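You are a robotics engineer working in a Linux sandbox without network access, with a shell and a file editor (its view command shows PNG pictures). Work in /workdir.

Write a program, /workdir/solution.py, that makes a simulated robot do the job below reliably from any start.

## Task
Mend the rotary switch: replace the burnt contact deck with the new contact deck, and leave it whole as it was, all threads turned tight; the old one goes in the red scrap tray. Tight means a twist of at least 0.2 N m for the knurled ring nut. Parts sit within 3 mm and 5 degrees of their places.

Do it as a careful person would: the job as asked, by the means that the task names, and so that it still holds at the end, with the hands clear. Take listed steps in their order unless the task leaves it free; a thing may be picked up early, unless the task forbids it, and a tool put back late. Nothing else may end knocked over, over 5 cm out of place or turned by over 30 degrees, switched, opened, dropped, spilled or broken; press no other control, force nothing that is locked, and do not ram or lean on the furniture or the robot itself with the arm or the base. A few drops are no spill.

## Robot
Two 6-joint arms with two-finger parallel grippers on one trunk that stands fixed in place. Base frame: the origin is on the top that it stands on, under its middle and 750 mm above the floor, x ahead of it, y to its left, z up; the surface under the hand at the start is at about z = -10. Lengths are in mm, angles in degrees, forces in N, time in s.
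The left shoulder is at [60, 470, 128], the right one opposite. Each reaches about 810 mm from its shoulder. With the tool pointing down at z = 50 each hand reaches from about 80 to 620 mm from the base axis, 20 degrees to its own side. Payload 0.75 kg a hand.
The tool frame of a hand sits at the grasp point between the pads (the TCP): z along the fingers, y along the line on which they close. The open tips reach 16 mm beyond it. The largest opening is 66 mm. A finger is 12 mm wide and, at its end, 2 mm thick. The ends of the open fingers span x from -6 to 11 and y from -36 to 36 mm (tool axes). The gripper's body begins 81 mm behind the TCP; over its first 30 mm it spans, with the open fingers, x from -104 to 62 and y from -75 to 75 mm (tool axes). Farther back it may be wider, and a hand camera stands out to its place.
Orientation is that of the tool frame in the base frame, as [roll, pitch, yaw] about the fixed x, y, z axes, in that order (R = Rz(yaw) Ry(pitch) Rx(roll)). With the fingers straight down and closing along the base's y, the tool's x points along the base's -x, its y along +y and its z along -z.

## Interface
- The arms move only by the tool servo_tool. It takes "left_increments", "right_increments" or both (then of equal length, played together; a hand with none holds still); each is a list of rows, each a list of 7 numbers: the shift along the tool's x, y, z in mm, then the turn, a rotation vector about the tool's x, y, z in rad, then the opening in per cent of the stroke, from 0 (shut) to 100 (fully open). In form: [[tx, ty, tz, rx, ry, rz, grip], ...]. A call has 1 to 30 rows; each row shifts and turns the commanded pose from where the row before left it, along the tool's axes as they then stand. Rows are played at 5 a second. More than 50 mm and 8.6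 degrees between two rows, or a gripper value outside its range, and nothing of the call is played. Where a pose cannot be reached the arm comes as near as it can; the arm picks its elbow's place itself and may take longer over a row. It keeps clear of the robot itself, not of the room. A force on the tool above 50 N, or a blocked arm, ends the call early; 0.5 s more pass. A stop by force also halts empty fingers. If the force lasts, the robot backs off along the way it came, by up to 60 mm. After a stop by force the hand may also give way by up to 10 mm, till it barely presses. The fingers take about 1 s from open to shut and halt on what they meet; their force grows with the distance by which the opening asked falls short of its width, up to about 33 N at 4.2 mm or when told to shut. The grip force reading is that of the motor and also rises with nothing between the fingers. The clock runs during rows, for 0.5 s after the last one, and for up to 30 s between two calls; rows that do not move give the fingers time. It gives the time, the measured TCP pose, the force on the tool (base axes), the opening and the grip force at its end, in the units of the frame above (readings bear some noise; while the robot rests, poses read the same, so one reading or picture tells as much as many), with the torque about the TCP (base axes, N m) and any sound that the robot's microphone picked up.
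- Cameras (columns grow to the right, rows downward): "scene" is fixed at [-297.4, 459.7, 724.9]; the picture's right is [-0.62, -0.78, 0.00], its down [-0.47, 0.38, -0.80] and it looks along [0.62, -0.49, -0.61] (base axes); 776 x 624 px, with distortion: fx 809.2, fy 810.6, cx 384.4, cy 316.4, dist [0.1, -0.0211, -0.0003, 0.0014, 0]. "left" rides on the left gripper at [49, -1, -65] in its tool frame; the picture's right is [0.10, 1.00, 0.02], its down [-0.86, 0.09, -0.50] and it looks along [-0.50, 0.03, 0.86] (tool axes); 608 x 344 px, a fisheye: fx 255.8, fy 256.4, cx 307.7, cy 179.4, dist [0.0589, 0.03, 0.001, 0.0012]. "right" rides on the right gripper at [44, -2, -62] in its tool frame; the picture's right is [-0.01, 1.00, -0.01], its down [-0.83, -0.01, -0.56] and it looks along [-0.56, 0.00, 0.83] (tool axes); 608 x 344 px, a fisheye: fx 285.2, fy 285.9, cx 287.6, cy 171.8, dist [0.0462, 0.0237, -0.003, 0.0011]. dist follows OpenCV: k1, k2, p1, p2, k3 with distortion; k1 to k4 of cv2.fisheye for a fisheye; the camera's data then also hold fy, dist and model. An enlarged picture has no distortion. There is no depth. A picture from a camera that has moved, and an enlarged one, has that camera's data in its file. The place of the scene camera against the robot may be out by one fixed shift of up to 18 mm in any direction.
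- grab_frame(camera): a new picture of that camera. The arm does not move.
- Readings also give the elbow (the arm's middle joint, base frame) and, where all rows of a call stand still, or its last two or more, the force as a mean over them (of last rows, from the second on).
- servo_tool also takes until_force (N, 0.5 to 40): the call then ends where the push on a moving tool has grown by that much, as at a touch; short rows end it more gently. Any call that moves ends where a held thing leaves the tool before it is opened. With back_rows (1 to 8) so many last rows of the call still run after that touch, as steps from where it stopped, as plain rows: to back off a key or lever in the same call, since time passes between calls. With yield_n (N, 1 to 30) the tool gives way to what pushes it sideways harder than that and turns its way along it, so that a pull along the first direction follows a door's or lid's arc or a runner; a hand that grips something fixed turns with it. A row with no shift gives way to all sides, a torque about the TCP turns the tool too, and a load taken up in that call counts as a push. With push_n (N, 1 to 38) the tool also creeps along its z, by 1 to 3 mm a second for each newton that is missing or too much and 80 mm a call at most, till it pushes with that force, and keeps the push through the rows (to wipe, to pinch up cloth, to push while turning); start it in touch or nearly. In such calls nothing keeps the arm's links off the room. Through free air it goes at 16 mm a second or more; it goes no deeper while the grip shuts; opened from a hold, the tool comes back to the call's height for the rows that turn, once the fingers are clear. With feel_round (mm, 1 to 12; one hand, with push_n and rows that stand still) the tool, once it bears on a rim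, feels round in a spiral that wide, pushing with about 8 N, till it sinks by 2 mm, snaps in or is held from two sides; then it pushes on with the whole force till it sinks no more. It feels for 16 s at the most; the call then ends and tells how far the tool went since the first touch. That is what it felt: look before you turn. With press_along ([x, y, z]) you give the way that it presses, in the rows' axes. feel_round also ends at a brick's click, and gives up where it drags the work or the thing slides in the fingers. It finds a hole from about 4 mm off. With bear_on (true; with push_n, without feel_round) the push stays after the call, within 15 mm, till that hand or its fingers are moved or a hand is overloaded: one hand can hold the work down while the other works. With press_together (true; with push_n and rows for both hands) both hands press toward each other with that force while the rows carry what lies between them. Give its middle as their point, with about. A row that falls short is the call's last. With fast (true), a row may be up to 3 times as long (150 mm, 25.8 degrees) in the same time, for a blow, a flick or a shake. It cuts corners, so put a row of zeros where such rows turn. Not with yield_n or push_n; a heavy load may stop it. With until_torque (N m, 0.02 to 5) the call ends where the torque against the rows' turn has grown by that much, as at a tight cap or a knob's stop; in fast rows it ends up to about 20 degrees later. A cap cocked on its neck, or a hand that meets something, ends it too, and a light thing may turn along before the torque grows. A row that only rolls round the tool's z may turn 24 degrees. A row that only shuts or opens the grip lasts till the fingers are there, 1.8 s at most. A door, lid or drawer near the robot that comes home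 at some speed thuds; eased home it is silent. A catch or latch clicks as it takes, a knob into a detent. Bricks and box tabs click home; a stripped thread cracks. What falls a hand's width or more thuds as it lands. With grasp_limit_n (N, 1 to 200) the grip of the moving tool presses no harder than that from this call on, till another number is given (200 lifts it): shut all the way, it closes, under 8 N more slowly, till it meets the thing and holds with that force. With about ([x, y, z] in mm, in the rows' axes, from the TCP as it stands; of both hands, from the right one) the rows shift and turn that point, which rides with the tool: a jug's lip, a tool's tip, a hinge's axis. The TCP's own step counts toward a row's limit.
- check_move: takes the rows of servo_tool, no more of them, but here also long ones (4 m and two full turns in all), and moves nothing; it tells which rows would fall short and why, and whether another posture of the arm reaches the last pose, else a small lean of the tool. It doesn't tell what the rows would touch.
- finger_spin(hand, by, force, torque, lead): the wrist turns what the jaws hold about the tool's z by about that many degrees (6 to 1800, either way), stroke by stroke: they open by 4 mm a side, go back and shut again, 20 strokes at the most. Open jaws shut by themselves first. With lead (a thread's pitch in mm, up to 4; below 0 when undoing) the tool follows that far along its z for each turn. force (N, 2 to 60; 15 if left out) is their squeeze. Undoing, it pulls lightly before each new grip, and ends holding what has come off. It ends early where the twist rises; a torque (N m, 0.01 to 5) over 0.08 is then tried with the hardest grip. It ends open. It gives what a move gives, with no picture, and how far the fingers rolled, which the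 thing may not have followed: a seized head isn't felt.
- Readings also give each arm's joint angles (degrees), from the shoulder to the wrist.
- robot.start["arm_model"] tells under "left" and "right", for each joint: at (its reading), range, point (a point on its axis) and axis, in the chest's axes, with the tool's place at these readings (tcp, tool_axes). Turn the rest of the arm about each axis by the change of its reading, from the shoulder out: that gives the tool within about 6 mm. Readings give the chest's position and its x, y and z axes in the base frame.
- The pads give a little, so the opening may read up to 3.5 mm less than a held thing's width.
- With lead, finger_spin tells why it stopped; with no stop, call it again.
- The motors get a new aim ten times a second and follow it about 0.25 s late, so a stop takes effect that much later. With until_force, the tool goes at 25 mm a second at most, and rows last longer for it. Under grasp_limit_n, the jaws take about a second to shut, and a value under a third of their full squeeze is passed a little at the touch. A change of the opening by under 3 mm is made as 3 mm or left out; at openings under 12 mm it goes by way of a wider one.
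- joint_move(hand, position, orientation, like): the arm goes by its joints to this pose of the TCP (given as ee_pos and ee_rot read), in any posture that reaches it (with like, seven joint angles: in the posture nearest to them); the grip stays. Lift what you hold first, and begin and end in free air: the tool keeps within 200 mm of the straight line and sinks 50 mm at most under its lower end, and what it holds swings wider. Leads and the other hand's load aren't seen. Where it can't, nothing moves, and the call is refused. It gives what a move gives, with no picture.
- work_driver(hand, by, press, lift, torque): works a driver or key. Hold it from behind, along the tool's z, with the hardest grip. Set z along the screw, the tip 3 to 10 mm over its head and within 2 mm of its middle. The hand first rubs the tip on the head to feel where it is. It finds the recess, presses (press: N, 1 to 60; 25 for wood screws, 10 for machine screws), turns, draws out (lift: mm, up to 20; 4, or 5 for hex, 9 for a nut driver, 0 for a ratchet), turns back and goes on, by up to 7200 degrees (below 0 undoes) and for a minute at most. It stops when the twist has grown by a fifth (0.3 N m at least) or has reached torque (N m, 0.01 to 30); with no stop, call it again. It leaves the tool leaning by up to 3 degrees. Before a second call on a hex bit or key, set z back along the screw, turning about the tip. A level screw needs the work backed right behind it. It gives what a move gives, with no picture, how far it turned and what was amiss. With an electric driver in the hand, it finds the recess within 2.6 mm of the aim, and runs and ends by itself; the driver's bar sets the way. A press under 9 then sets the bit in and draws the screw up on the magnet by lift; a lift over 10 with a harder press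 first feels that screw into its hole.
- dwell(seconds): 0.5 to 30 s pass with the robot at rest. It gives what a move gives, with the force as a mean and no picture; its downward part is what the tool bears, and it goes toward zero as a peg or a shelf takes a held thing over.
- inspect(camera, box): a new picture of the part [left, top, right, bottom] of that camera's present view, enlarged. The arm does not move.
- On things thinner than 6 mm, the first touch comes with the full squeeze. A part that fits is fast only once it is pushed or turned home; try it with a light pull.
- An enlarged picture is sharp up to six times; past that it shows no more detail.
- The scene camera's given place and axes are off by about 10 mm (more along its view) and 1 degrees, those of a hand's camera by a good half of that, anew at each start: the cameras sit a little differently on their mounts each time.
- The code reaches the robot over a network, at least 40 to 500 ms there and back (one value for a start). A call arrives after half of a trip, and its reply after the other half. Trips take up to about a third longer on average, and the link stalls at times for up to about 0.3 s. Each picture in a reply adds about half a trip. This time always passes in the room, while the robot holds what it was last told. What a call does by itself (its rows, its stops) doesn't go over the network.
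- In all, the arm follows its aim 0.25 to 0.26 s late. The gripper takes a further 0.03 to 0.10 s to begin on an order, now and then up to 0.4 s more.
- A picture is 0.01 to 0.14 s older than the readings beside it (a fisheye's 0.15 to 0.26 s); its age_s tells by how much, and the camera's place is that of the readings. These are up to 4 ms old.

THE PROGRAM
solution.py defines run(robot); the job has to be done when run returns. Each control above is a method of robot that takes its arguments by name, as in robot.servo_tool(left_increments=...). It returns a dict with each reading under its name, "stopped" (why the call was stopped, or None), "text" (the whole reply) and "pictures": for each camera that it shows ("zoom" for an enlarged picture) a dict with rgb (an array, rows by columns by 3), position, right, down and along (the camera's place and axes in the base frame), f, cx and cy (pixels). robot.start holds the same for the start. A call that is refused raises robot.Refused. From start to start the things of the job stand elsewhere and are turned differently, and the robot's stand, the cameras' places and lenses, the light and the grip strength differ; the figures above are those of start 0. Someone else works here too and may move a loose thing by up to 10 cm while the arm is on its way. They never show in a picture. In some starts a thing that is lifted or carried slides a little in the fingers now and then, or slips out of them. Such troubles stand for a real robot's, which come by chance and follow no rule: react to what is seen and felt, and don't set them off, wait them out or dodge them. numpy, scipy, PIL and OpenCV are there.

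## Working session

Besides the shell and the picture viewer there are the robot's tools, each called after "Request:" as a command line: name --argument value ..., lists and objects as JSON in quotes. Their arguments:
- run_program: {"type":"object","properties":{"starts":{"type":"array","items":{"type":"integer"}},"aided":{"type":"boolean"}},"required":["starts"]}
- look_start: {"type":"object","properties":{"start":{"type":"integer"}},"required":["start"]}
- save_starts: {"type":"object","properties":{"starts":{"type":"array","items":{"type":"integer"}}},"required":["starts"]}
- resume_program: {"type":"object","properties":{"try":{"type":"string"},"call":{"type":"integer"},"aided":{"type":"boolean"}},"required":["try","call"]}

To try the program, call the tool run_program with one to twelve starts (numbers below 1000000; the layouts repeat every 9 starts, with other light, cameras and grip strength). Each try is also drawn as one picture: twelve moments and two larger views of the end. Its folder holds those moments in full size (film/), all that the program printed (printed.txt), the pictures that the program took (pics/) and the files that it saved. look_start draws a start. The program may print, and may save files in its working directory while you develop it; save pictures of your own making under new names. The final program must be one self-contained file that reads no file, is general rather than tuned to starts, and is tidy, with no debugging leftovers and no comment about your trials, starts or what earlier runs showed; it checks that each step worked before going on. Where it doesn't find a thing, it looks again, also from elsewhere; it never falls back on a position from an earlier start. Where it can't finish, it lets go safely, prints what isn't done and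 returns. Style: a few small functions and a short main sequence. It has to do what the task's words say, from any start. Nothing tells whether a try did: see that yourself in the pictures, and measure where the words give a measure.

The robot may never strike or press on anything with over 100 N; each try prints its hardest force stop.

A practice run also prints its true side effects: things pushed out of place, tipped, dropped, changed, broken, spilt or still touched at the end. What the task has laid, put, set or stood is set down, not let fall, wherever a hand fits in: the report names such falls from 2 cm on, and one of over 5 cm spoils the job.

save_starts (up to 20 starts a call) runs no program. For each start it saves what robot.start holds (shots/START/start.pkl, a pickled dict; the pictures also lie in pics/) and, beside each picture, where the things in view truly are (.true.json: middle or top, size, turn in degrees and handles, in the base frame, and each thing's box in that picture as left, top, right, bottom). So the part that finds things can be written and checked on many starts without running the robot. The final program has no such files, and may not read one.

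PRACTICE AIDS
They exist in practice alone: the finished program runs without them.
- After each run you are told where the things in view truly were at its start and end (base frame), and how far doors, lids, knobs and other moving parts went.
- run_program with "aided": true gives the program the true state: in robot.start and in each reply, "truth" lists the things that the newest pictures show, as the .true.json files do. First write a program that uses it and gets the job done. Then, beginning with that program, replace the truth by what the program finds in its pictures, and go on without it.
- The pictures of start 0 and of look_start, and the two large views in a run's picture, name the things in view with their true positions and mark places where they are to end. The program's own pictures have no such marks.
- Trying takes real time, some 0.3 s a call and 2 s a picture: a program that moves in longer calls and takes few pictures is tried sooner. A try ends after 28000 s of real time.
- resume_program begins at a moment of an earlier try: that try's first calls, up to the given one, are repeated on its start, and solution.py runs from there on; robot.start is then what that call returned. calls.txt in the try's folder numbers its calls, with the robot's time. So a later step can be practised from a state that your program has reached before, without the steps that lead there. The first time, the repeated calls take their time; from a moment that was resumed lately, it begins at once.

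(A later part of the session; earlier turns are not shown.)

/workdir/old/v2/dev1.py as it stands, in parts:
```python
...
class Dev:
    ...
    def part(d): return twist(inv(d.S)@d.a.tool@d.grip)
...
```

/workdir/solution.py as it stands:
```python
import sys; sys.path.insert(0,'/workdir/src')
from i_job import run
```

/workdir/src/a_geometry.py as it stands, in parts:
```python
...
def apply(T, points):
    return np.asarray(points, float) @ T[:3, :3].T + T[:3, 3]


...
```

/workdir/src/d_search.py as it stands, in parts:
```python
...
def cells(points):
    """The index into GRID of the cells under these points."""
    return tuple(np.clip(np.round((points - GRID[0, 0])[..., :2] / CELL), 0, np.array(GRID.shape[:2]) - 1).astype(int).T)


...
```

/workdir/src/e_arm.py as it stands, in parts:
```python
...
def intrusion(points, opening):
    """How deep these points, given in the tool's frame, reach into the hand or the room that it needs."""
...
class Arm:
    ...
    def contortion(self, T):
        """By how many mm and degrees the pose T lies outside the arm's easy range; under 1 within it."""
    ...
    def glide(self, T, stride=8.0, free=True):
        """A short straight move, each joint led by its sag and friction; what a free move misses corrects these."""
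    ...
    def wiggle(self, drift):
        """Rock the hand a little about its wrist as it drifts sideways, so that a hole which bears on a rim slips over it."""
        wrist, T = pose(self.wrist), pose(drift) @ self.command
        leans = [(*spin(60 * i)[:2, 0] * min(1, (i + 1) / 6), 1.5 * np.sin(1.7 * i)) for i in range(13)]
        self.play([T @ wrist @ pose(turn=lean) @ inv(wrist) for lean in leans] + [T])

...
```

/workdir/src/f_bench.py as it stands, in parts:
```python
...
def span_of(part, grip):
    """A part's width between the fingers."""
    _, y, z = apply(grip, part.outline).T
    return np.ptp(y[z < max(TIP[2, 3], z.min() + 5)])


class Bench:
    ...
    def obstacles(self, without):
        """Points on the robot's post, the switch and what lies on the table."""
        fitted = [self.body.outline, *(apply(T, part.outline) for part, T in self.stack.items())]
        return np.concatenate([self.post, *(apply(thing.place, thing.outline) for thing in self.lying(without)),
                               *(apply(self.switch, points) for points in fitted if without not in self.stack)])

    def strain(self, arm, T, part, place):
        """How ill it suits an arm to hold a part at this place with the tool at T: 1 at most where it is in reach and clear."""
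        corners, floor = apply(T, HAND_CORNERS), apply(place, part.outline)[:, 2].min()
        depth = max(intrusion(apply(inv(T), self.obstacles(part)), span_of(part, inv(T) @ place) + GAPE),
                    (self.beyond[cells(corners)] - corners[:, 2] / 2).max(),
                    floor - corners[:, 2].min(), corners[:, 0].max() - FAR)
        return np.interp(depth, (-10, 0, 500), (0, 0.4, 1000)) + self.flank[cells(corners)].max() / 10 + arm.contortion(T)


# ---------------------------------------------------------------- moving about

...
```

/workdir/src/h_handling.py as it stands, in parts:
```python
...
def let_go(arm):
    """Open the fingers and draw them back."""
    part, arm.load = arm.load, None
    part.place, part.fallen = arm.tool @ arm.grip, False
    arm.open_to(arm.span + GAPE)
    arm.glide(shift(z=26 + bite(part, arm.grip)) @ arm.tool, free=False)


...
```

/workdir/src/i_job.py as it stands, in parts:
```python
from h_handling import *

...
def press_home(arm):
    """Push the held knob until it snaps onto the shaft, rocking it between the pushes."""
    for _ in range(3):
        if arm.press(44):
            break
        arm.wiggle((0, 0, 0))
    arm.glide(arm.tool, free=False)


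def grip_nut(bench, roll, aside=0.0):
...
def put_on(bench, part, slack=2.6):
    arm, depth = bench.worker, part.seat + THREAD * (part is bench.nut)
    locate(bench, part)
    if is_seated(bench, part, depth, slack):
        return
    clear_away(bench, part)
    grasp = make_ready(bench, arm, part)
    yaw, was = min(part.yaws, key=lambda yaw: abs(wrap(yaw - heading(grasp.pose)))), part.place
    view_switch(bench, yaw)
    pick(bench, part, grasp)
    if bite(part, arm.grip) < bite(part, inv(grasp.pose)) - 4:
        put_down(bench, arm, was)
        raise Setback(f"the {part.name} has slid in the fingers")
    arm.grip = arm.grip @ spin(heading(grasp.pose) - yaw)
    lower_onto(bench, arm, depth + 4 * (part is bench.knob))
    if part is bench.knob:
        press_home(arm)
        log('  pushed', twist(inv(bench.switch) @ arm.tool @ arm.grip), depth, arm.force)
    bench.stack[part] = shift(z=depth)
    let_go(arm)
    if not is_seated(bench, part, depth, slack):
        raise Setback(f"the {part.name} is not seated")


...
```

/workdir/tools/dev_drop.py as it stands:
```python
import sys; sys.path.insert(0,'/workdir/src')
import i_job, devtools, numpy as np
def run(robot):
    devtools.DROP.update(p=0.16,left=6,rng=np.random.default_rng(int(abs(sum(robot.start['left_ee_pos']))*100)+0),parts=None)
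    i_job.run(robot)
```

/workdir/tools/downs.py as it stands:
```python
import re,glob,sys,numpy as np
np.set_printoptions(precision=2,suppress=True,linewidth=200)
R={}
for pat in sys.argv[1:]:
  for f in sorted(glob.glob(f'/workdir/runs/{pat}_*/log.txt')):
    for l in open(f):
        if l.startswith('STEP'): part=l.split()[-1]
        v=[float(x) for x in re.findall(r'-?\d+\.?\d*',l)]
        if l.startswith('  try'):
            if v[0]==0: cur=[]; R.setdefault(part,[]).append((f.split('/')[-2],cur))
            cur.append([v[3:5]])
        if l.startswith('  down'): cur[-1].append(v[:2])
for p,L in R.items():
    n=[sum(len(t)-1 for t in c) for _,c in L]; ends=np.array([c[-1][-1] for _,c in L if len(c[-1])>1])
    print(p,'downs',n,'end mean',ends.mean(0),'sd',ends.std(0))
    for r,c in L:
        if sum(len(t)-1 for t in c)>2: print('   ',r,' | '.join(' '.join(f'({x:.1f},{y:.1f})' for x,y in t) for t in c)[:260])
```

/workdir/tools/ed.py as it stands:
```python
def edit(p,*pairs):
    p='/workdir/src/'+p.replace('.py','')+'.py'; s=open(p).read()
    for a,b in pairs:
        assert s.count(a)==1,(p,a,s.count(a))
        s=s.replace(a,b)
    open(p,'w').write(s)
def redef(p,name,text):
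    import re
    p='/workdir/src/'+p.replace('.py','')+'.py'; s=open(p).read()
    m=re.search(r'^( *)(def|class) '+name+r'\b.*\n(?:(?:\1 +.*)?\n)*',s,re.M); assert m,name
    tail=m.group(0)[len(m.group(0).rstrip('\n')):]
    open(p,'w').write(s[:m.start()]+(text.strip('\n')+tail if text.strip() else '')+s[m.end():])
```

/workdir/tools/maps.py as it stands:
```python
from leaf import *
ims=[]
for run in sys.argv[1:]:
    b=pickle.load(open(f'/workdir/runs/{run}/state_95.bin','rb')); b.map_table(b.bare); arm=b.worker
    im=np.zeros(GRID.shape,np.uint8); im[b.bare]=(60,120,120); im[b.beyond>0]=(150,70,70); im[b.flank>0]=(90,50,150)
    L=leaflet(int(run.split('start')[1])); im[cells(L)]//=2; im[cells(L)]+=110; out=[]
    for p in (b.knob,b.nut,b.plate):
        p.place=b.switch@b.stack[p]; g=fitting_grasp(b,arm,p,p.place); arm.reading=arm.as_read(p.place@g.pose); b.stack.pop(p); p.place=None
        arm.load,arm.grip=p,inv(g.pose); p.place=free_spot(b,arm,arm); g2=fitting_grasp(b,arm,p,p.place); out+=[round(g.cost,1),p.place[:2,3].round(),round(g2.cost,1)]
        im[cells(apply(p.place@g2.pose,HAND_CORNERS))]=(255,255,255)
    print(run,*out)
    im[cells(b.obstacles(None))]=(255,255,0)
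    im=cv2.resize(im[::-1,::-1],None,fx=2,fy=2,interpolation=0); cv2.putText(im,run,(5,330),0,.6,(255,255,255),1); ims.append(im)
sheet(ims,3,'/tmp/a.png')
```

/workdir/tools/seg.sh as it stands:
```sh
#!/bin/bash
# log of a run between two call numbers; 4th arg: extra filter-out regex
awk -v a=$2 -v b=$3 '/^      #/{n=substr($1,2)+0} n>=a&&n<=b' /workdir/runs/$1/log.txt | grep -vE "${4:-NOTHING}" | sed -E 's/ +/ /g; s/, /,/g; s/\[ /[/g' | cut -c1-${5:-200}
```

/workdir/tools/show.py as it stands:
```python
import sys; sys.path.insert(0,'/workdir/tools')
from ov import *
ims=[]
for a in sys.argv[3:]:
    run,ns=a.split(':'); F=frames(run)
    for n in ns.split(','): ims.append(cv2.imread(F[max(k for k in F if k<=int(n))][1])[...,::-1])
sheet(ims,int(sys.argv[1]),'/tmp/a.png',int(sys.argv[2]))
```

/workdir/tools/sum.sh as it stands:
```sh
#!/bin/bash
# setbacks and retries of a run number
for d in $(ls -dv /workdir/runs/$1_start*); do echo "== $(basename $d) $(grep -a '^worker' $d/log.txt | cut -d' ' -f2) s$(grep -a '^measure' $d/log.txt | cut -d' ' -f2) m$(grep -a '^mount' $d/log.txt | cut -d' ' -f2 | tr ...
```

```bash
cd /workdir && tools/seg.sh 047_start6006 318 345 "glide" 190; python tools/show.py 3 500 047_start6006:326,332,339 2>&1 | tail -1; ls runs/047_start6006/pics | sed -n 1,200p | tr '\n' ' ' | grep -o "03[0-9][0-9][^ ]*" | tr '\n' ' '
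```

```text
 #319 picture deck[114.0,-14.0,5.0]-70.0/0 plat[166.0,154.0,2.0]-75.0/0 nut[310.0,210.0,3.0]104.0/0 knob[246.0,163.0,10.0]-150.0/0 burnt[354.0,-145.0,161.0]171.0/3 tray[335.0,-136.0,10.0]-99
 seen scrap tray 0.91 [-1.69 -2.52 -0.04 -0.67 0.52 -0.58]
put_down right burnt deck [333.14 -154.33 4. 0. 0. 170.12] 0.0
 #320 r t423.3 n2 [337.6,-134.7,145.3] [177.3,2.1,172.5] F [9.7,9.6,1.5] M [-0.18,0.24,0.03] w 43.7
 #321 r t425.4 n8 [337.4,-130.3,48.7] [176.8,2.6,172.5] F [2.1,0.6,2.6] M [-0.22,0.3,0.02] w 43.7
 #323 picture deck[114.0,-14.0,5.0]-70.0/0 plat[166.0,154.0,2.0]-75.0/0 nut[310.0,210.0,3.0]104.0/0 knob[246.0,163.0,10.0]-150.0/0 burnt[338.0,-138.0,37.0]170.0/2 tray[335.0,-136.0,10.0]-99.
 held burnt deck 0.78 moved [0.05 0.07 0.43 0.05 0.54 -0.03] in tool [1.82 -0.03 18.12] w 43.7
 #324 r t428.0 n3 [335.5,-135.2,35.4] [176.8,1.9,173.1] F [1.1,2.7,4.8] M [-0.28,0.16,0.04] w 43.7
 #325 r t428.8 n1 [334.9,-135.9,34.2] [176.8,1.9,173.1] F [1.9,2.1,4.2] M [-0.34,0.14,0.02] w 43.7
 #326 r t429.6 n1 [334.9,-136.1,32.8] [176.8,1.9,173.1] F [1.2,2.3,5.5] M [-0.34,0.21,0.06] w 43.7
 creep [333.43 -156.65 34.31] [1.2 2.3 5.5] 7.0
 #327 r t430.3 n1 [335.0,-136.1,31.5] [176.8,1.9,173.1] F [1.5,2.0,4.7] M [-0.29,0.14,0.0] w 43.7
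 creep [333.53 -156.65 33.01] [1.5 2. 4.7] 6.25
 #328 r t431.1 n1 [335.0,-135.9,29.2] [176.8,1.9,173.1] F [1.3,2.5,4.5] M [-0.32,0.18,0.01] w 43.7
 creep [333.53 -156.45 30.71] [1.3 2.5 4.5] 6.25
 #329 r t432.0 n1 [334.9,-136.1,27.0] [176.8,1.9,173.1] F [1.2,1.4,4.2] M [-0.32,0.16,0.01] w 43.7
 creep [333.43 -156.65 28.51] [1.2 1.4 4.2] 5.5
 #330 r t432.7 n1 [334.8,-136.2,25.5] [176.8,1.9,173.1] F [0.5,1.8,5.0] M [-0.33,0.15,0.04] w 43.7
 creep [333.33 -156.75 27.01] [0.5 1.8 5. ] 5.0
 #331 r t433.5 n1 [335.0,-135.9,21.9] [176.8,1.9,173.1] F [0.6,0.7,5.1] M [-0.32,0.18,0.04] w 43.7
 creep [333.53 -156.45 23.41] [0.6 0.7 5.1] 5.0
 #332 r t434.2 n1 [335.2,-135.6,21.5] [176.7,2.0,173.1] F [1.5,3.2,7.7] M [-0.46,0.14,0.01] w 43.7
 creep [333.73 -156.15 23.01] [1.5 3.2 7.7] 5.05
 #333 r t435.0 n1 [335.8,-135.1,21.5] [176.5,2.0,173.1] F [-3.1,-2.9,9.0] M [-0.5,0.19,-0.06] w 43.7
 creep [334.33 -155.65 23.01] [-3.1 -2.9 9. ] 5.05
 #334 r t435.8 n1 [336.3,-134.4,21.5] [176.3,2.2,173.1] F [-1.9,-1.3,11.8] M [-0.62,0.15,-0.08] w 43.7
 creep [334.83 -154.95 23.01] [-1.9 -1.3 11.8] 5.05
 touched at [0.21 0.22 0.91 -0.48 0.26 0.46]
 #335 r t436.7 n1 [336.3,-133.1,19.4] [176.2,2.2,173.2] F [2.3,3.5,11.1] M [-0.61,0.32,-0.01] w 58.2
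 #336 r t438.5 n6 [335.5,-134.2,55.0] [176.2,2.2,173.3] F [-0.7,0.1,-8.0] M [0.27,-0.16,-0.03] w 58.9
 #337 r t440.6 n8 [332.1,-133.1,149.7] [176.7,3.4,172.9] F [1.7,0.3,-7.3] M [0.26,-0.17,0.0] w 58.9
 #339 picture deck[114.0,-14.0,5.0]-70.0/0 plat[166.0,154.0,2.0]-75.0/0 nut[310.0,210.0,3.0]104.0/0 knob[246.0,163.0,10.0]-150.0/0 burnt[336.0,-145.0,9.0]170.0/0 tray[334.0,-139.0,10.0]-99.0
 seen scrap tray 0.91 [-1.44 2.14 -0.52 -2.33 0.59 -179.63]
 #341 picture deck[114.0,-14.0,5.0]-70.0/0 plat[166.0,154.0,2.0]-75.0/0 nut[310.0,210.0,3.0]104.0/0 knob[246.0,163.0,10.0]-150.0/0 burnt[336.0,-145.0,9.0]170.0/0 tray[334.0,-139.0,10.0]-99.0
 seen burnt deck 0.86 [-1.82 5.87 0.7 0.14 0.42 -0.54]
STEP put_on new deck
pick left new deck -0.0 20.0 1.59 [109.81 -16.58 -1.2 0.45 -0.29 -71. ]
 #342 r t446.2 n6 [332.3,-134.8,211.8] [176.9,2.8,172.7] F [-1.8,-1.5,-6.8] M [0.18,-0.25,-0.01] w 58.9
 #343 r t447.9 n6 [251.4,-247.3,211.2] [178.6,3.5,-158.0] F [5.9,8.0,4.6] M [-0.28,0.22,-0.03] w 58.9
 #344 r t448.9 n2 [250.2,-251.1,218.1] [178.0,4.6,-157.9] F [6.6,8.3,2.4] M [0.35,-0.14,0.01] w 58.9
 #345 l t449.6 n1 [245.6,271.8,218.7] [-176.0,1.3,161.4] F [8.1,-8.3,3.3] M [-0.12,-0.27,0.02] w 66.0
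```

```bash
cd /workdir && grep -a "^STEP\|^  try\|^  down\|^pick\|^put_down" runs/047_start6006/log.txt | cut -c1-140 | tail -42; python tools/downs.py 045 047 | tail -30
```

```text
STEP take_off knob
pick left knob 90.0 0.0 0.37 [ 297.5    15.64   83.25   -0.     -0.   -102.83]
put_down left knob [ 239.6   152.74    0.02    0.15    0.04 -149.99] 0.11
STEP take_off ring nut
pick left ring nut 30.0 0.0 0.17 [ 296.81   16.33   79.64    0.21   -0.27 -102.49]
put_down left ring nut [ 312.    200.      0.     -0.03    0.01 -105.  ] 0.03
STEP take_off scale plate
pick left scale plate -0.0 0.0 0.3 [ 297.5    15.64   63.93   -0.     -0.   -102.83]
put_down left scale plate [156.01 140.     0.09   0.17  -0.13 -74.63] 0.2
STEP scrap burnt deck
pick right burnt deck 180.0 0.0 0.1 [ 297.5    15.64   48.88   -0.     -0.   -102.83]
put_down right burnt deck [ 333.14 -154.33    4.      0.      0.    170.12] 0.0
STEP put_on new deck
pick left new deck -0.0 20.0 1.59 [109.81 -16.58  -1.2    0.45  -0.29 -71.  ]
put_down left new deck [384.   260.     0.     0.01  -0.   -44.72] 0.01
pick left new deck -0.0 0.0 0.16 [385.55 257.24  -5.12  -0.1   -0.06 -44.71]
  try 0 [0. 0.] [ 0.14 -0.26 86.43 -0.14 -0.17  0.15]
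  down [ 0.47  0.19 50.53  0.07 -0.17  0.25] 48.88 [ 2.7 -6.  14.2]
STEP put_on scale plate
pick left scale plate -0.0 0.0 0.11 [156.35 144.59   2.55   0.33  -0.06 -74.69]
  try 0 [0. 0.] [ 0.64  0.94 89.14  0.25 -0.35  0.05]
  down [ 1.15  0.85 64.64  0.25 -0.25  0.05] 63.93 [ 2.8 -6.3 12.4]
STEP screw_on ring nut
pick left ring nut 60.0 0.0 0.14 [ 308.    201.77    0.59   -0.34    0.27 -104.26]
  try 0 [0. 0.] [-0.5  -0.69 84.64 -0.15  0.35 -0.04]
  down [-0.97 -0.3  77.32  0.13  0.25 -0.36] 78.58 [ 5.8 -9.6 15.6]
STEP put_on knob
pick left knob 90.0 0.0 0.13 [ 238.38  154.14    0.35    0.31   -0.27 -149.92]
  try 0 [0. 0.] [ -0.32   0.26 100.03   0.03  -0.01  -0.1 ]
  down [ 0.01  0.54 95.32  0.22 -0.11 -0.11] 87.25 [  8.  -14.6  13. ]
  down [ 0.72  2.95 95.71  1.   -1.11 -0.36] 87.25 [  6.7 -13.1  13.3]
  down [ 0.55  0.05 95.81  1.78 -2.02 -0.62] 87.25 [  7.5 -11.   13.7]
  down [-0.62  0.19 96.01  2.28 -2.62 -0.56] 87.25 [ 3.8 -3.9 14.4]
  try 1 [-0.66  0.61] [-1.98 -0.45 98.29 -0.31  0.36  0.02]
  down [-1.54 -0.11 95.18 -0.01  0.06  0.11] 87.25 [  7.9 -13.7  13.5]
  down [ 0.9   1.44 95.56  0.68 -0.75 -0.04] 87.25 [  8.8 -14.7  12.4]
  down [-0.69 -0.65 94.76  0.56 -0.94 -0.33] 87.25 [  7.2 -12.3  12.5]
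  down [-1.19 -0.19 95.06  0.72 -1.14 -0.74] 87.25 [ 6.4 -9.4 11.7]
  try 2 [ 0.11 -1.27] [ 0.9  -0.82 98.92  0.31 -0.28 -0.19]
  down [ 1.16 -0.94 95.32  0.4  -0.48 -0.2 ] 87.25 [  8.  -15.1  12.4]
  down [-0.37 -0.9  86.51  0.81 -0.78 -0.13] 87.25 [  7.5 -13.   12.6]
STEP stand_down
deck downs [1, 2, 1, 1, 1, 1, 1, 1, 1, 1, 1, 1, 1, 1, 1, 1, 1, 1, 1, 1, 1] end mean [0.63 0.37] sd [0.79 0.56]
plate downs [2, 2, 1, 1, 1, 1, 1, 1, 2, 2, 2, 1, 1, 1, 1, 1, 1, 1, 1, 2, 1] end mean [0.35 0.11] sd [0.65 0.64]
nut downs [1, 1, 1, 2, 1, 2, 1, 2, 1, 1, 1, 1, 1, 1, 2, 2, 1, 1, 1, 2, 3] end mean [0.01 0.21] sd [0.91 0.76]
    047_start9009 (0.2,0.6) (-0.0,1.1) (0.6,1.2) (0.2,-0.9)
knob downs [2, 2, 2, 2, 1, 1, 2, 3, 1, 1, 1, 2, 2, 2, 2, 2, 1, 10, 2, 1, 1] end mean [ 0.11 -0.1 ] sd [0.46 0.6 ]
    045_start77 (0.4,-0.6) (0.2,-1.2) (-0.5,-0.5) (-0.4,-0.8)
    047_start6006 (-0.3,0.3) (0.0,0.5) (0.7,3.0) (0.6,0.1) (-0.6,0.2) | (-2.0,-0.5) (-1.5,-0.1) (0.9,1.4) (-0.7,-0.7) (-1.2,-0.2) | (0.9,-0.8) (1.2,-0.9) (-0.4,-0.9)
```

```bash
cd /workdir/tools && python - <<'E'
from ed import *
redef('f_bench','strain','''
    def strain(self, arm, T, part, place):
        """How ill it suits an arm to hold a part at this place with the tool at T: 1 at most where it is in reach and clear."""
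        corners, floor = apply(T, HAND_CORNERS), apply(place, part.outline)[:, 2].min()
        into_large = (self.beyond[cells(corners)] - corners[:, 2] / 2).max()
        depth = max(intrusion(apply(inv(T), self.obstacles(part)), span_of(part, inv(T) @ place) + GAPE),
                    into_large, floor - corners[:, 2].min(), corners[:, 0].max() - FAR)
        nearness = np.interp(into_large, (-40, -15, 0), (0, 0.5, 3)) + self.flank[cells(corners)].max() / 10
        return np.interp(depth, (-10, 0, 500), (0, 0.4, 1000)) + nearness + arm.contortion(T)
''')
edit('h_handling',("""        arm.glide(arm.tool, free=False)
        let_go(arm)
""","""        let_go(arm)
"""),
('''    """Open the fingers and draw them back."""
    part, arm.load = arm.load, None
    part.place, part.fallen = arm.tool @ arm.grip, False
''','''    """Ease off, open the fingers and draw them back."""
    part, arm.load = arm.load, None
    part.place, part.fallen = arm.tool @ arm.grip, False
    arm.glide(arm.tool, free=False)
'''))
edit('i_job',("""            break
        arm.wiggle((0, 0, 0))
    arm.glide(arm.tool, free=False)
""","""            return
        arm.wiggle((0, 0, 0))
"""))
E
python maps.py 044_start{63,64,65,66,67,68,69,61,62}; cd ..; cp tools/dev_drop.py solution.py
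```

```text
044_start63 0.5 [251. 237.] 0.2 0.2 [168. 140.] 0.2 0.2 [336. 248.] 0.1
044_start64 0.5 [287. 225.] 0.2 0.2 [168. 140.] 0.2 0.2 [372. 248.] 0.1
044_start65 0.6 [ 347. -220.] 0.4 0.3 [ 156. -112.] 0.2 0.1 [ 156. -196.] 0.1
044_start66 0.4 [240. 153.] 0.1 0.2 [312. 200.] 0.1 0.3 [156. 140.] 0.1
044_start67 0.6 [216. 225.] 0.2 0.3 [144. 188.] 0.2 0.1 [120.  68.] 0.1
044_start68 0.5 [299. 213.] 0.2 0.2 [180. 152.] 0.2 0.2 [216. 224.] 0.1
044_start69 0.4 [263. 153.] 0.2 0.2 [180. 140.] 0.2 0.4 [324. 212.] 0.2
044_start61 0.4 [240. 141.] 0.1 0.2 [312. 188.] 0.2 0.3 [156. 176.] 0.1
044_start62 0.5 [287. 225.] 0.2 0.2 [168. 140.] 0.2 0.2 [204. 212.] 0.1
```

Request:
run_program --starts '[111,112,113,114,115,116,117,118,119]' --aided true

```text
start 111: the program ran to its end; ended at 1598 s after 1238 calls; force stops 0; side effects: none; picture: runs/048_start111/film.png
truly, at the start (base frame, mm): new contact deck middle [114.0, -14.0, 5.0], turned -70.0 degrees; scale plate middle [305.0, 25.0, 65.0], turned -102.0 degrees; knurled ring nut middle [305.0, 25.0, 75.0], turned 155.0 degrees; pointer knob middle [306.0, 25.0, 94.0], turned -102.0 degrees; burnt contact deck middle [305.0, 25.0, 54.0], turned -102.0 degrees; red scrap tray top [335.0, -136.0, 2.0], turned -99.0 degrees; red scrap tray middle [335.0, -136.0, 10.0], turned -99.0 degrees; switch leaflet middle [592.0, 64.0, 121.0], turned -100.0 degrees
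truly, at the end (base frame, mm): new contact deck middle [305.0, 25.0, 54.0], turned -102.0 degrees; scale plate middle [305.0, 25.0, 65.0], turned -100.0 degrees; knurled ring nut middle [305.0, 25.0, 75.0], turned -70.0 degrees; pointer knob middle [306.0, 25.0, 94.0], turned -102.0 degrees; burnt contact deck middle [335.0, -142.0, 9.0], turned 171.0 degrees; red scrap tray top [335.0, -137.0, 2.0], turned -98.0 degrees; red scrap tray middle [335.0, -137.0, 10.0], turned -98.0 degrees; switch leaflet middle [592.0, 64.0, 121.0], turned -100.0 degrees
Setback in trying to take off the knob: the fingers missed the knob.
Setback in trying to take off the knob: the fingers missed the knob.
Setback in trying to take off the knob: the fingers missed the knob.
Setback in trying to take off the scale plate: the scale plate has slipped from the fingers.
Setback in trying to take off the scale plate: the scale plate has slipped from the fingers.
Setback in trying to put on the scale plate: the scale plate has slipped from the fingers.
Setback in trying to put on the scale plate: the scale plate has slipped from the fingers.
Setback in trying to screw on the ring nut: the ring nut has slipped from the fingers.
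The ring nut took a twist of 0.38 N m.
Setback in trying to screw on the ring nut: the ring nut doesn't come tight on its seat.
Setback in trying to screw on the ring nut: the ring nut has slipped from the fingers.
The ring nut took a twist of 0.54 N m.
The switch is mended.

start 112: the program ran to its end; ended at 1393 s after 900 calls; force stops 0; side effects: wr burnt was dropped, not set down; picture: runs/048_start112/film.png
truly, at the start (base frame, mm): new contact deck middle [176.0, -25.0, 2.0], turned -53.0 degrees; scale plate middle [240.0, 93.0, 66.0], turned -76.0 degrees; knurled ring nut middle [240.0, 93.0, 77.0], turned 163.0 degrees; pointer knob middle [240.0, 94.0, 97.0], turned -76.0 degrees; burnt contact deck middle [240.0, 93.0, 54.0], turned -76.0 degrees; red scrap tray top [369.0, -160.0, -2.0], turned -91.0 degrees; switch leaflet middle [440.0, 226.0, 132.0], turned -71.0 degrees; red scrap tray middle [369.0, -160.0, 5.0], turned -91.0 degrees
truly, at the end (base frame, mm): new contact deck middle [240.0, 93.0, 54.0], turned -76.0 degrees; scale plate middle [240.0, 93.0, 66.0], turned -77.0 degrees; knurled ring nut middle [240.0, 93.0, 76.0], turned 140.0 degrees; pointer knob middle [240.0, 94.0, 97.0], turned -77.0 degrees; burnt contact deck middle [366.0, -169.0, 6.0], turned 177.0 degrees; red scrap tray top [369.0, -160.0, -2.0], turned -91.0 degrees; switch leaflet middle [440.0, 226.0, 132.0], turned -71.0 degrees; red scrap tray middle [369.0, -160.0, 5.0], turned -91.0 degrees
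Setback in trying to take off the scale plate: the scale plate has slipped from the fingers.
Setback in trying to scrap the burnt deck: the burnt deck has slipped from the fingers.
Setback in trying to scrap the burnt deck: the burnt deck has slipped from the fingers.
Setback in trying to put on the new deck: the new deck has slipped from the fingers.
Setback in trying to put on the scale plate: the scale plate has slipped from the fingers.
The ring nut took a twist of 0.38 N m.
The switch is mended.

start 113: the program ran to its end; ended at 966 s after 611 calls; force stops 0; side effects: none; picture: runs/048_start113/film.png
truly, at the start (base frame, mm): new contact deck middle [133.0, -4.0, 2.0], turned -87.0 degrees; scale plate middle [298.0, 71.0, 64.0], turned -86.0 degrees; knurled ring nut middle [298.0, 71.0, 75.0], turned -127.0 degrees; pointer knob middle [298.0, 71.0, 94.0], turned -86.0 degrees; burnt contact deck middle [298.0, 71.0, 52.0], turned -86.0 degrees; red scrap tray top [392.0, -260.0, -2.0], turned -68.0 degrees; switch leaflet middle [498.0, 184.0, 132.0], turned -69.0 degrees; red scrap tray middle [392.0, -260.0, 5.0], turned -68.0 degrees
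truly, at the end (base frame, mm): 
Setback in trying to take off the knob: the knob has slipped from the fingers.
Setback in trying to take off the knob: the knob has slipped from the fingers.
Setback in trying to take off the ring nut: the ring nut has slipped from the fingers.
Setback in trying to put on the new deck: the new deck has slipped from the fingers.
Setback in trying to put on the new deck: the new deck has slipped from the fingers.
Setback in trying to put on the new deck: a pose is out of reach.
Setback in trying to put on the new deck: a pose is out of reach.
Setback in trying to put on the new deck: a pose is out of reach.
Setback in trying to put on the new deck: a pose is out of reach.
Setback in trying to put on the new deck: a pose is out of reach.
Setback in trying to put on the new deck: a pose is out of reach.
Setback in trying to put on the new deck: a pose is out of reach.
Setback in trying to put on the new deck: a pose is out of reach.
Stopped: every try to put on the new deck has failed. Still to do: put on the new deck, put on the scale plate, screw on the ring nut, put on the knob.
Setback in trying to stand down: a pose is out of reach.
Setback in trying to stand down: a pose is out of reach.
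Setback in trying to stand down: a pose is out of reach.
Setback in trying to stand down: a pose is out of reach.
Setback in trying to stand down: a pose is out of reach.
Setback in trying to stand down: a pose is out of reach.
Setback in trying to stand down: a pose is out of reach.
Setback in trying to stand down: a pose is out of reach.
Setback in trying to stand down: a pose is out of reach.
Setback in trying to stand down: a pose is out of reach.
The hands are not clear: every try to stand down has failed.

start 114: the program ran to its end; ended at 1617 s after 859 calls; force stops 0; side effects: wr burnt was dropped, not set down; picture: runs/048_start114/film.png
truly, at the start (base frame, mm): new contact deck middle [200.0, -138.0, 4.0], turned -80.0 degrees; scale plate middle [310.0, 11.0, 64.0], turned -101.0 degrees; knurled ring nut middle [310.0, 11.0, 73.0], turned 38.0 degrees; pointer knob middle [311.0, 11.0, 93.0], turned -101.0 degrees; burnt contact deck middle [310.0, 11.0, 52.0], turned -101.0 degrees; red scrap tray top [435.0, -273.0, 0.0], turned -128.0 degrees; switch leaflet middle [477.0, 76.0, 134.0], turned -100.0 degrees; red scrap tray middle [435.0, -273.0, 8.0], turned -128.0 degrees
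truly, at the end (base frame, mm): new contact deck middle [200.0, -138.0, 4.0], turned -80.0 degrees; scale plate middle [158.0, 154.0, 1.0], turned -77.0 degrees; knurled ring nut middle [249.0, 156.0, 1.0], turned 6.0 degrees; pointer knob middle [340.0, 160.0, 6.0], turned 177.0 degrees; burnt contact deck middle [430.0, -224.0, 31.0], turned 54.0 degrees; red scrap tray top [435.0, -273.0, 0.0], turned -128.0 degrees; red scrap tray middle [435.0, -273.0, 8.0], turned -128.0 degrees; switch leaflet middle [479.0, 76.0, 134.0], turned -100.0 degrees
Setback in trying to take off the knob: the knob has slipped from the fingers.
Setback in trying to take off the knob: the knob has slipped from the fingers.
Setback in trying to scrap the burnt deck: the burnt deck has slipped from the fingers.
Setback in trying to scrap the burnt deck: the burnt deck has slipped from the fingers.
Setback in trying to scrap the burnt deck: the burnt deck has slipped from the fingers.
Setback in trying to scrap the burnt deck: the burnt deck has slipped from the fingers.
Stopped: the burnt deck is nowhere to be seen. Still to do: scrap the burnt deck, put on the new deck, put on the scale plate, screw on the ring nut, put on the knob.

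start 115: the program ran to its end; ended at 1813 s after 1181 calls; force stops 1, the hardest at 50 N; side effects: wr burnt was dropped, not set down; picture: runs/048_start115/film.png
truly, at the start (base frame, mm): new contact deck middle [119.0, -58.0, 4.0], turned -100.0 degrees; scale plate middle [326.0, 17.0, 65.0], turned -100.0 degrees; knurled ring nut middle [326.0, 17.0, 76.0], turned 168.0 degrees; pointer knob middle [327.0, 17.0, 94.0], turned -100.0 degrees; burnt contact deck middle [326.0, 17.0, 53.0], turned -100.0 degrees; red scrap tray top [364.0, -238.0, 0.0], turned -105.0 degrees; switch leaflet middle [506.0, 65.0, 134.0], turned -98.0 degrees; red scrap tray middle [364.0, -238.0, 8.0], turned -105.0 degrees
truly, at the end (base frame, mm): new contact deck middle [326.0, 18.0, 53.0], turned -100.0 degrees; scale plate middle [326.0, 18.0, 65.0], turned -100.0 degrees; knurled ring nut middle [326.0, 17.0, 74.0], turned 137.0 degrees; pointer knob middle [327.0, 17.0, 94.0], turned -99.0 degrees; burnt contact deck middle [359.0, -241.0, 8.0], turned 164.0 degrees; red scrap tray top [362.0, -237.0, 0.0], turned -105.0 degrees; red scrap tray middle [362.0, -237.0, 8.0], turned -105.0 degrees; switch leaflet middle [513.0, 69.0, 134.0], turned -96.0 degrees
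Setback in trying to take off the ring nut: the ring nut has slipped from the fingers.
Setback in trying to take off the ring nut: stopped in row 7 (left hand): the held thing left the tool; the commanded pose is now the measured one.
Setback in trying to take off the scale plate: stopped in row 1 (left hand): the force on the tool passed its limit at 50 N (the readings are from after the stop); the commanded pose is now the measured one.
Setback in trying to take off the scale plate: the scale plate has slipped from the fingers.
Setback in trying to scrap the burnt deck: the burnt deck has slipped from the fingers.
Setback in trying to scrap the burnt deck: the burnt deck has slipped from the fingers.
Setback in trying to scrap the burnt deck: the burnt deck has slipped from the fingers.
Setback in trying to put on the scale plate: the scale plate has slipped from the fingers.
The ring nut took a twist of 0.40 N m.
The switch is mended.

start 116: the program ran to its end; ended at 1907 s after 1184 calls; force stops 1, the hardest at 50 N; side effects: none; picture: runs/048_start116/film.png
truly, at the start (base frame, mm): new contact deck middle [248.0, -45.0, 1.0], turned -114.0 degrees; scale plate middle [292.0, 84.0, 61.0], turned -87.0 degrees; knurled ring nut middle [292.0, 84.0, 72.0], turned -58.0 degrees; pointer knob middle [293.0, 84.0, 90.0], turned -87.0 degrees; burnt contact deck middle [292.0, 84.0, 49.0], turned -87.0 degrees; red scrap tray top [411.0, -163.0, -3.0], turned -88.0 degrees; switch leaflet middle [485.0, 187.0, 122.0], turned -78.0 degrees; red scrap tray middle [411.0, -163.0, 5.0], turned -88.0 degrees
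truly, at the end (base frame, mm): new contact deck middle [292.0, 83.0, 49.0], turned -87.0 degrees; scale plate middle [292.0, 84.0, 61.0], turned -87.0 degrees; knurled ring nut middle [292.0, 84.0, 70.0], turned 83.0 degrees; pointer knob middle [293.0, 84.0, 90.0], turned -87.0 degrees; burnt contact deck middle [411.0, -158.0, 5.0], turned -177.0 degrees; red scrap tray top [411.0, -163.0, -3.0], turned -88.0 degrees; switch leaflet middle [485.0, 187.0, 122.0], turned -78.0 degrees; red scrap tray middle [411.0, -163.0, 5.0], turned -88.0 degrees
Setback in trying to take off the ring nut: the ring nut has slipped from the fingers.
Setback in trying to take off the ring nut: stopped in row 7 (left hand): the held thing left the tool; the commanded pose is now the measured one.
Setback in trying to take off the ring nut: the ring nut has slipped from the fingers.
Setback in trying to take off the ring nut: stopped in row 7 (left hand): the held thing left the tool; the commanded pose is now the measured one.
Setback in trying to take off the scale plate: the scale plate has slipped from the fingers.
Setback in trying to scrap the burnt deck: the burnt deck has slipped from the fingers.
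Setback in trying to scrap the burnt deck: stopped in row 7 (left hand): the held thing left the tool; the commanded pose is now the measured one.
Setback in trying to scrap the burnt deck: the burnt deck has slipped from the fingers.
Setback in trying to put on the scale plate: the scale plate calls for another grasp.
Setback in trying to put on the scale plate: the fingers missed the scale plate.
Setback in trying to put on the scale plate: stopped in row 21 (right hand): the force on the tool passed its limit at 50 N (the readings are from after the stop); the commanded pose is now the measured one.
Setback in trying to put on the scale plate: the scale plate has slipped from the fingers.
The ring nut took a twist of 0.41 N m.
The switch is mended.

start 117: the program ran to its end; ended at 1583 s after 1144 calls; force stops 1, the hardest at 56 N; side effects: wr burnt was dropped, not set down; picture: runs/048_start117/film.png
truly, at the start (base frame, mm): new contact deck middle [193.0, -26.0, -2.0], turned -24.0 degrees; scale plate middle [300.0, 106.0, 60.0], turned -82.0 degrees; knurled ring nut middle [300.0, 106.0, 71.0], turned -3.0 degrees; pointer knob middle [301.0, 106.0, 90.0], turned -82.0 degrees; burnt contact deck middle [300.0, 106.0, 48.0], turned -82.0 degrees; red scrap tray top [287.0, -186.0, -6.0], turned -86.0 degrees; switch leaflet middle [494.0, 223.0, 114.0], turned -85.0 degrees; red scrap tray middle [287.0, -186.0, 1.0], turned -86.0 degrees
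truly, at the end (base frame, mm): new contact deck middle [301.0, 106.0, 48.0], turned -82.0 degrees; scale plate middle [300.0, 105.0, 60.0], turned -82.0 degrees; knurled ring nut middle [300.0, 106.0, 69.0], turned -66.0 degrees; pointer knob middle [301.0, 106.0, 90.0], turned -82.0 degrees; burnt contact deck middle [289.0, -183.0, 2.0], turned -176.0 degrees; red scrap tray top [287.0, -186.0, -6.0], turned -86.0 degrees; red scrap tray middle [287.0, -186.0, 1.0], turned -86.0 degrees; switch leaflet middle [494.0, 223.0, 114.0], turned -85.0 degrees
Setback in trying to take off the ring nut: the ring nut has slipped from the fingers.
Setback in trying to take off the ring nut: stopped in row 7 (left hand): the force on the tool passed its limit at 56 N (the readings are from after the stop); the commanded pose is now the measured one.
Setback in trying to take off the scale plate: the scale plate has slipped from the fingers.
Setback in trying to scrap the burnt deck: the burnt deck is not where it was.
Setback in trying to scrap the burnt deck: the burnt deck has slipped from the fingers.
Setback in trying to scrap the burnt deck: the burnt deck has slipped from the fingers.
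Setback in trying to scrap the burnt deck: a pose is out of reach.
Setback in trying to scrap the burnt deck: the burnt deck has slipped from the fingers.
Setback in trying to scrap the burnt deck: the burnt deck has slipped from the fingers.
The ring nut took a twist of 0.61 N m.
The switch is mended.

start 118: the program ran to its end; ended at 2185 s after 1199 calls; force stops 0; side effects: none; picture: runs/048_start118/film.png
truly, at the start (base frame, mm): new contact deck middle [185.0, -53.0, 2.0], turned -48.0 degrees; scale plate middle [296.0, 90.0, 61.0], turned -84.0 degrees; knurled ring nut middle [296.0, 90.0, 72.0], turned -5.0 degrees; pointer knob middle [297.0, 90.0, 90.0], turned -84.0 degrees; burnt contact deck middle [296.0, 90.0, 50.0], turned -84.0 degrees; red scrap tray top [277.0, -198.0, -2.0], turned -100.0 degrees; red scrap tray middle [277.0, -198.0, 6.0], turned -100.0 degrees; switch leaflet middle [552.0, 61.0, 122.0], turned -89.0 degrees
truly, at the end (base frame, mm): 
Setback in trying to scrap the burnt deck: the burnt deck has slipped from the fingers.
Setback in trying to put on the scale plate: the scale plate has slipped from the fingers.
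Setback in trying to screw on the ring nut: the ring nut has slipped from the fingers.
Setback in trying to screw on the ring nut: the ring nut calls for another grasp.
Setback in trying to screw on the ring nut: the ring nut has slipped from the fingers.
Setback in trying to screw on the ring nut: the ring nut has slipped from the fingers.
Setback in trying to screw on the ring nut: the ring nut has slipped from the fingers.
Setback in trying to screw on the ring nut: the ring nut calls for another grasp.
Setback in trying to screw on the ring nut: the ring nut is not where it was.
Setback in trying to screw on the ring nut: the ring nut is not where it was.
Setback in trying to screw on the ring nut: the ring nut is not where it was.
Setback in trying to screw on the ring nut: the ring nut is not where it was.
Stopped: every try to screw on the ring nut has failed. Still to do: screw on the ring nut, put on the knob.

start 119: the program ran to its end; ended at 2006 s after 1176 calls; force stops 0; side effects: none; picture: runs/048_start119/film.png
truly, at the start (base frame, mm): new contact deck middle [242.0, -172.0, -1.0], turned -74.0 degrees; scale plate middle [307.0, -19.0, 60.0], turned -104.0 degrees; knurled ring nut middle [307.0, -19.0, 70.0], turned -162.0 degrees; pointer knob middle [308.0, -19.0, 89.0], turned -104.0 degrees; burnt contact deck middle [307.0, -19.0, 48.0], turned -104.0 degrees; red scrap tray top [246.0, -361.0, -5.0], turned -79.0 degrees; red scrap tray middle [246.0, -361.0, 2.0], turned -79.0 degrees
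truly, at the end (base frame, mm): new contact deck middle [308.0, -19.0, 48.0], turned -104.0 degrees; scale plate middle [308.0, -19.0, 60.0], turned -104.0 degrees; knurled ring nut middle [307.0, -19.0, 69.0], turned 64.0 degrees; pointer knob middle [308.0, -19.0, 89.0], turned -104.0 degrees; burnt contact deck middle [239.0, -358.0, 3.0], turned -169.0 degrees; red scrap tray top [246.0, -361.0, -5.0], turned -79.0 degrees; red scrap tray middle [246.0, -361.0, 2.0], turned -79.0 degrees; switch leaflet middle [533.0, 47.0, 132.0], turned -95.0 degrees
Setback in trying to take off the ring nut: the ring nut has slipped from the fingers.
Setback in trying to take off the scale plate: the scale plate has slipped from the fingers.
Setback in trying to scrap the burnt deck: the burnt deck has slipped from the fingers.
Setback in trying to scrap the burnt deck: the burnt deck has slipped from the fingers.
Setback in trying to scrap the burnt deck: the burnt deck has slipped from the fingers.
Setback in trying to scrap the burnt deck: the burnt deck has slipped from the fingers.
Setback in trying to screw on the ring nut: the ring nut calls for another grasp.
Setback in trying to screw on the ring nut: the ring nut is not where it was.
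Setback in trying to screw on the ring nut: the ring nut is not where it was.
The ring nut took a twist of 0.39 N m.
The switch is mended.
```

```bash
cd /workdir; cat tools/flow.sh tools/seg.sh; tools/sum.sh 048 | cut -c1-130 | awk '/start113/,/start114/' | head -24
```

```text
#!/bin/bash
# short flow of a run from call a to b
awk -v a=${2:-0} -v b=${3:-99999} '/^      #/{n=substr($1,2)+0} n>=a&&n<=b&&/^(pick|STEP|put_down|SETB|LOST|lead|DEV|  (gripped|seen|spindle|print|held|touched|try|down))/{print n, $0}' /workdir/runs/$1/log.txt | grep -vE "${4:-NOTHING}" | sed -E 's/ +/ /g; s/\[ /[/g; s/([0-9]\.[0-9])[0-9]( |\])/\1\2/2g' | cut -c1-140
#!/bin/bash
# log of a run between two call numbers; 4th arg: extra filter-out regex
awk -v a=$2 -v b=$3 '/^      #/{n=substr($1,2)+0} n>=a&&n<=b' /workdir/runs/$1/log.txt | grep -vE "${4:-NOTHING}" | sed -E 's/ +/ /g; s/, /,/g; s/\[ /[/g' | cut -c1-${5:-200}
== 048_start113 left s1.03 m0.93 0.99  tries 0 snap 
#119 take_off knob | SETBACK the knob has slipped from the fingers
#119 take_off knob | LOST knob [ 304.71   73.    152.15    6.23 -179.54   -0.6 ]
#154 take_off knob | SETBACK the knob has slipped from the fingers
#154 take_off knob | LOST knob [ 300.46  209.45  150.45  -68.53 -165.62   -0.48]
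#261 take_off ring nut | SETBACK the ring nut has slipped from the fingers
#261 take_off ring nut | LOST ring nut [180.35 149.52  47.34  89.39 155.    -0.96]
#432 put_on new deck | SETBACK the new deck has slipped from the fingers
#432 put_on new deck | LOST new deck [ 137.51   -5.66   37.83 -124.06 -129.72   -0.45]
#478 put_on new deck | SETBACK the new deck has slipped from the fingers
#478 put_on new deck | LOST new deck [ 299.63   70.06  150.78 -122.64 -130.68   -0.3 ]
#560 put_on new deck | SETBACK a pose is out of reach
#563 put_on new deck | SETBACK a pose is out of reach
#566 put_on new deck | SETBACK a pose is out of reach
#569 put_on new deck | SETBACK a pose is out of reach
#572 put_on new deck | SETBACK a pose is out of reach
#575 put_on new deck | SETBACK a pose is out of reach
#578 put_on new deck | SETBACK a pose is out of reach
#581 put_on new deck | SETBACK a pose is out of reach
#584 stand_down | SETBACK a pose is out of reach
#587 stand_down | SETBACK a pose is out of reach
#590 stand_down | SETBACK a pose is out of reach
#593 stand_down | SETBACK a pose is out of reach
#596 stand_down | SETBACK a pose is out of reach
```

```bash
cd /workdir && tools/flow.sh 048_start113 470 566; tools/seg.sh 048_start113 554 567 "glide" 420
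```

```text
473 gripped 45.5 46.0 [0.2 -0.5 -1.27 0.1 -0.0 0.0]
476 held new deck 0.95 moved [0.4 -0.0 -0.0 -0.2 -0.1 0.0] in tool [1.7 -0.0 18.2] w 45.5
477 DEV drop new deck 6 8
478 SETBACK the new deck has slipped from the fingers
478 STEP put_on new deck
478 LOST new deck [299.63 70.0 150.7 -122.6 -130.6 -0.3 ]
491 spindle new deck 0.21 [0.7 -0.9 -4.4 0.2 0.1 -0.0]
491 spindle new deck 0.21 [0.7 -0.9 -4.4 0.2 0.1 -0.0]
491 lead new deck [301.15 73.0 0. ] left 0.32
497 lead new deck [368. 72. 0.] left 0.85
502 seen new deck -0.81 [-41.3 -35.1 0.2 0.0 0.0 93.8]
502 seen more (0,) 0.03 [297.2 67.8 21.9] 95.23
502 seen more (20, 45) 0.15 [299.6 71.1 21.5] 128.69
502 lead new deck [232. 44. 0.] right 0.26
510 seen new deck 0.55 [-25.1 5.0 2.6 -0.8 -1.3 125.9]
510 seen more (0,) 0.85 [206.4 48.9 17.4] 177.91
510 pick left new deck 180.0 180.0 13.1 [206.48 48.9 17.4 -158.9 81.0 -2.1 ]
518 seen new deck 0.8 [-0.16 4.8 0.8 -1.3 0.0 0.2]
518 seen more (0,) 0.79 [202.4 46.1 16.3] 179.09
522 seen new deck 0.78 [-0.2 -0.0 0.4 -0.7 0.0 0.0]
522 seen more (0,) 0.78 [202.4 46.3 15.8] 179.39
533 gripped 45.7 46.0 [-1.63 0. -1.3 -0.1 0.0 0.1]
536 held new deck 0.74 moved [0.0 0.1 0. -0.1 0.1 0.0] in tool [0.2 -0.0 4.2] w 45.7
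536 put_down left new deck [156.02 80. 15.5 142.6 -109.6 -0.1] 179.86
541 held new deck 0.66 moved [0.0 0.0 -0.0 -0.0 -0.0 0.0] in tool [0.2 -0.1 4.1] w 45.7
553 touched at [-1.14 -0.5 -0.6 0.1 0.5 -0.3]
556 pick left new deck 180.0 135.0 8.61 [156.2 81.2 16.1 142.7 -109.0 0.6]
560 SETBACK a pose is out of reach
560 STEP put_on new deck
563 SETBACK a pose is out of reach
563 STEP put_on new deck
566 SETBACK a pose is out of reach
566 STEP put_on new deck
 #554 l t888.7 n2 [155.2,81.0,14.2] [179.0,-0.3,106.1] F [0.5,-1.0,0.7] M [-0.05,0.24,-0.03] w 45.7
 #555 l t889.9 n1 [155.5,81.1,14.1] [178.9,-0.3,106.2] F [0.6,-0.5,-2.0] M [0.15,0.1,0.05] w 59.8
 #556 l t891.9 n6 [156.7,79.2,54.0] [178.8,0.1,106.3] F [-0.6,1.5,-9.4] M [-0.38,-0.08,0.0] w 59.8
pick left new deck 180.0 135.0 8.61 [156.24 81.25 16.12 142.78 -109.03 0.66]
 #557 l t893.5 n1 [156.6,79.3,54.1] [178.7,0.0,106.3] F [-0.9,-3.1,1.6] M [0.38,0.0,0.03] w 65.8
 #558 l t895.8 n8 [157.4,75.2,150.9] [179.2,-0.5,106.4] F [-1.0,-0.2,-9.4] M [-0.36,-0.18,0.02] w 65.8
 #559 l t897.0 n2 [168.7,30.5,153.4] [178.9,-0.1,106.4] F [-3.7,17.5,-6.0] M [-0.37,-0.01,0.03] w 65.8
 #560 l t899.3 n8 [166.8,35.8,61.1] [179.1,-41.8,106.8] F [-7.9,28.7,-1.0] M [-0.31,-0.15,-0.03] w 65.8 left hand out of reach,approached as far as the arm can: row 8 (row 8: joint 5 at its end (1 is at the shoulder); short by 7.0 mm and 3.0 degrees)
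SETBACK a pose is out of reach
STEP put_on new deck
 #562 l t902.1 n1 [166.7,35.9,61.1] [179.1,-41.8,106.8] F [-5.7,19.5,0.3] M [-0.14,-0.09,-0.07] w 65.8
 #563 l t903.2 n14 [166.5,36.3,61.6] [179.1,-42.0,106.8] F [-2.7,8.4,0.1] M [-0.41,-0.15,-0.08] w 65.8 left hand out of reach,approached as far as the arm can: row 2 (row 2: joint 5 at its end (1 is at the shoulder); short by 7.0 mm and 0.0 degrees)
SETBACK a pose is out of reach
STEP put_on new deck
 #565 l t906.0 n1 [166.5,36.3,61.6] [179.1,-42.0,106.8] F [-2.7,8.6,-1.8] M [-0.38,-0.14,-0.04] w 65.8
 #566 l t907.4 n14 [165.6,40.7,59.1] [179.1,-43.4,106.8] F [7.5,-33.6,-2.7] M [0.04,0.07,0.05] w 65.8 left hand out of reach,approached as far as the arm can: row 3 (row 3: joint 5 at its end (1 is at the shoulder); short by 7.0 mm and 0.0 degrees)
SETBACK a pose is out of reach
STEP put_on new deck
```

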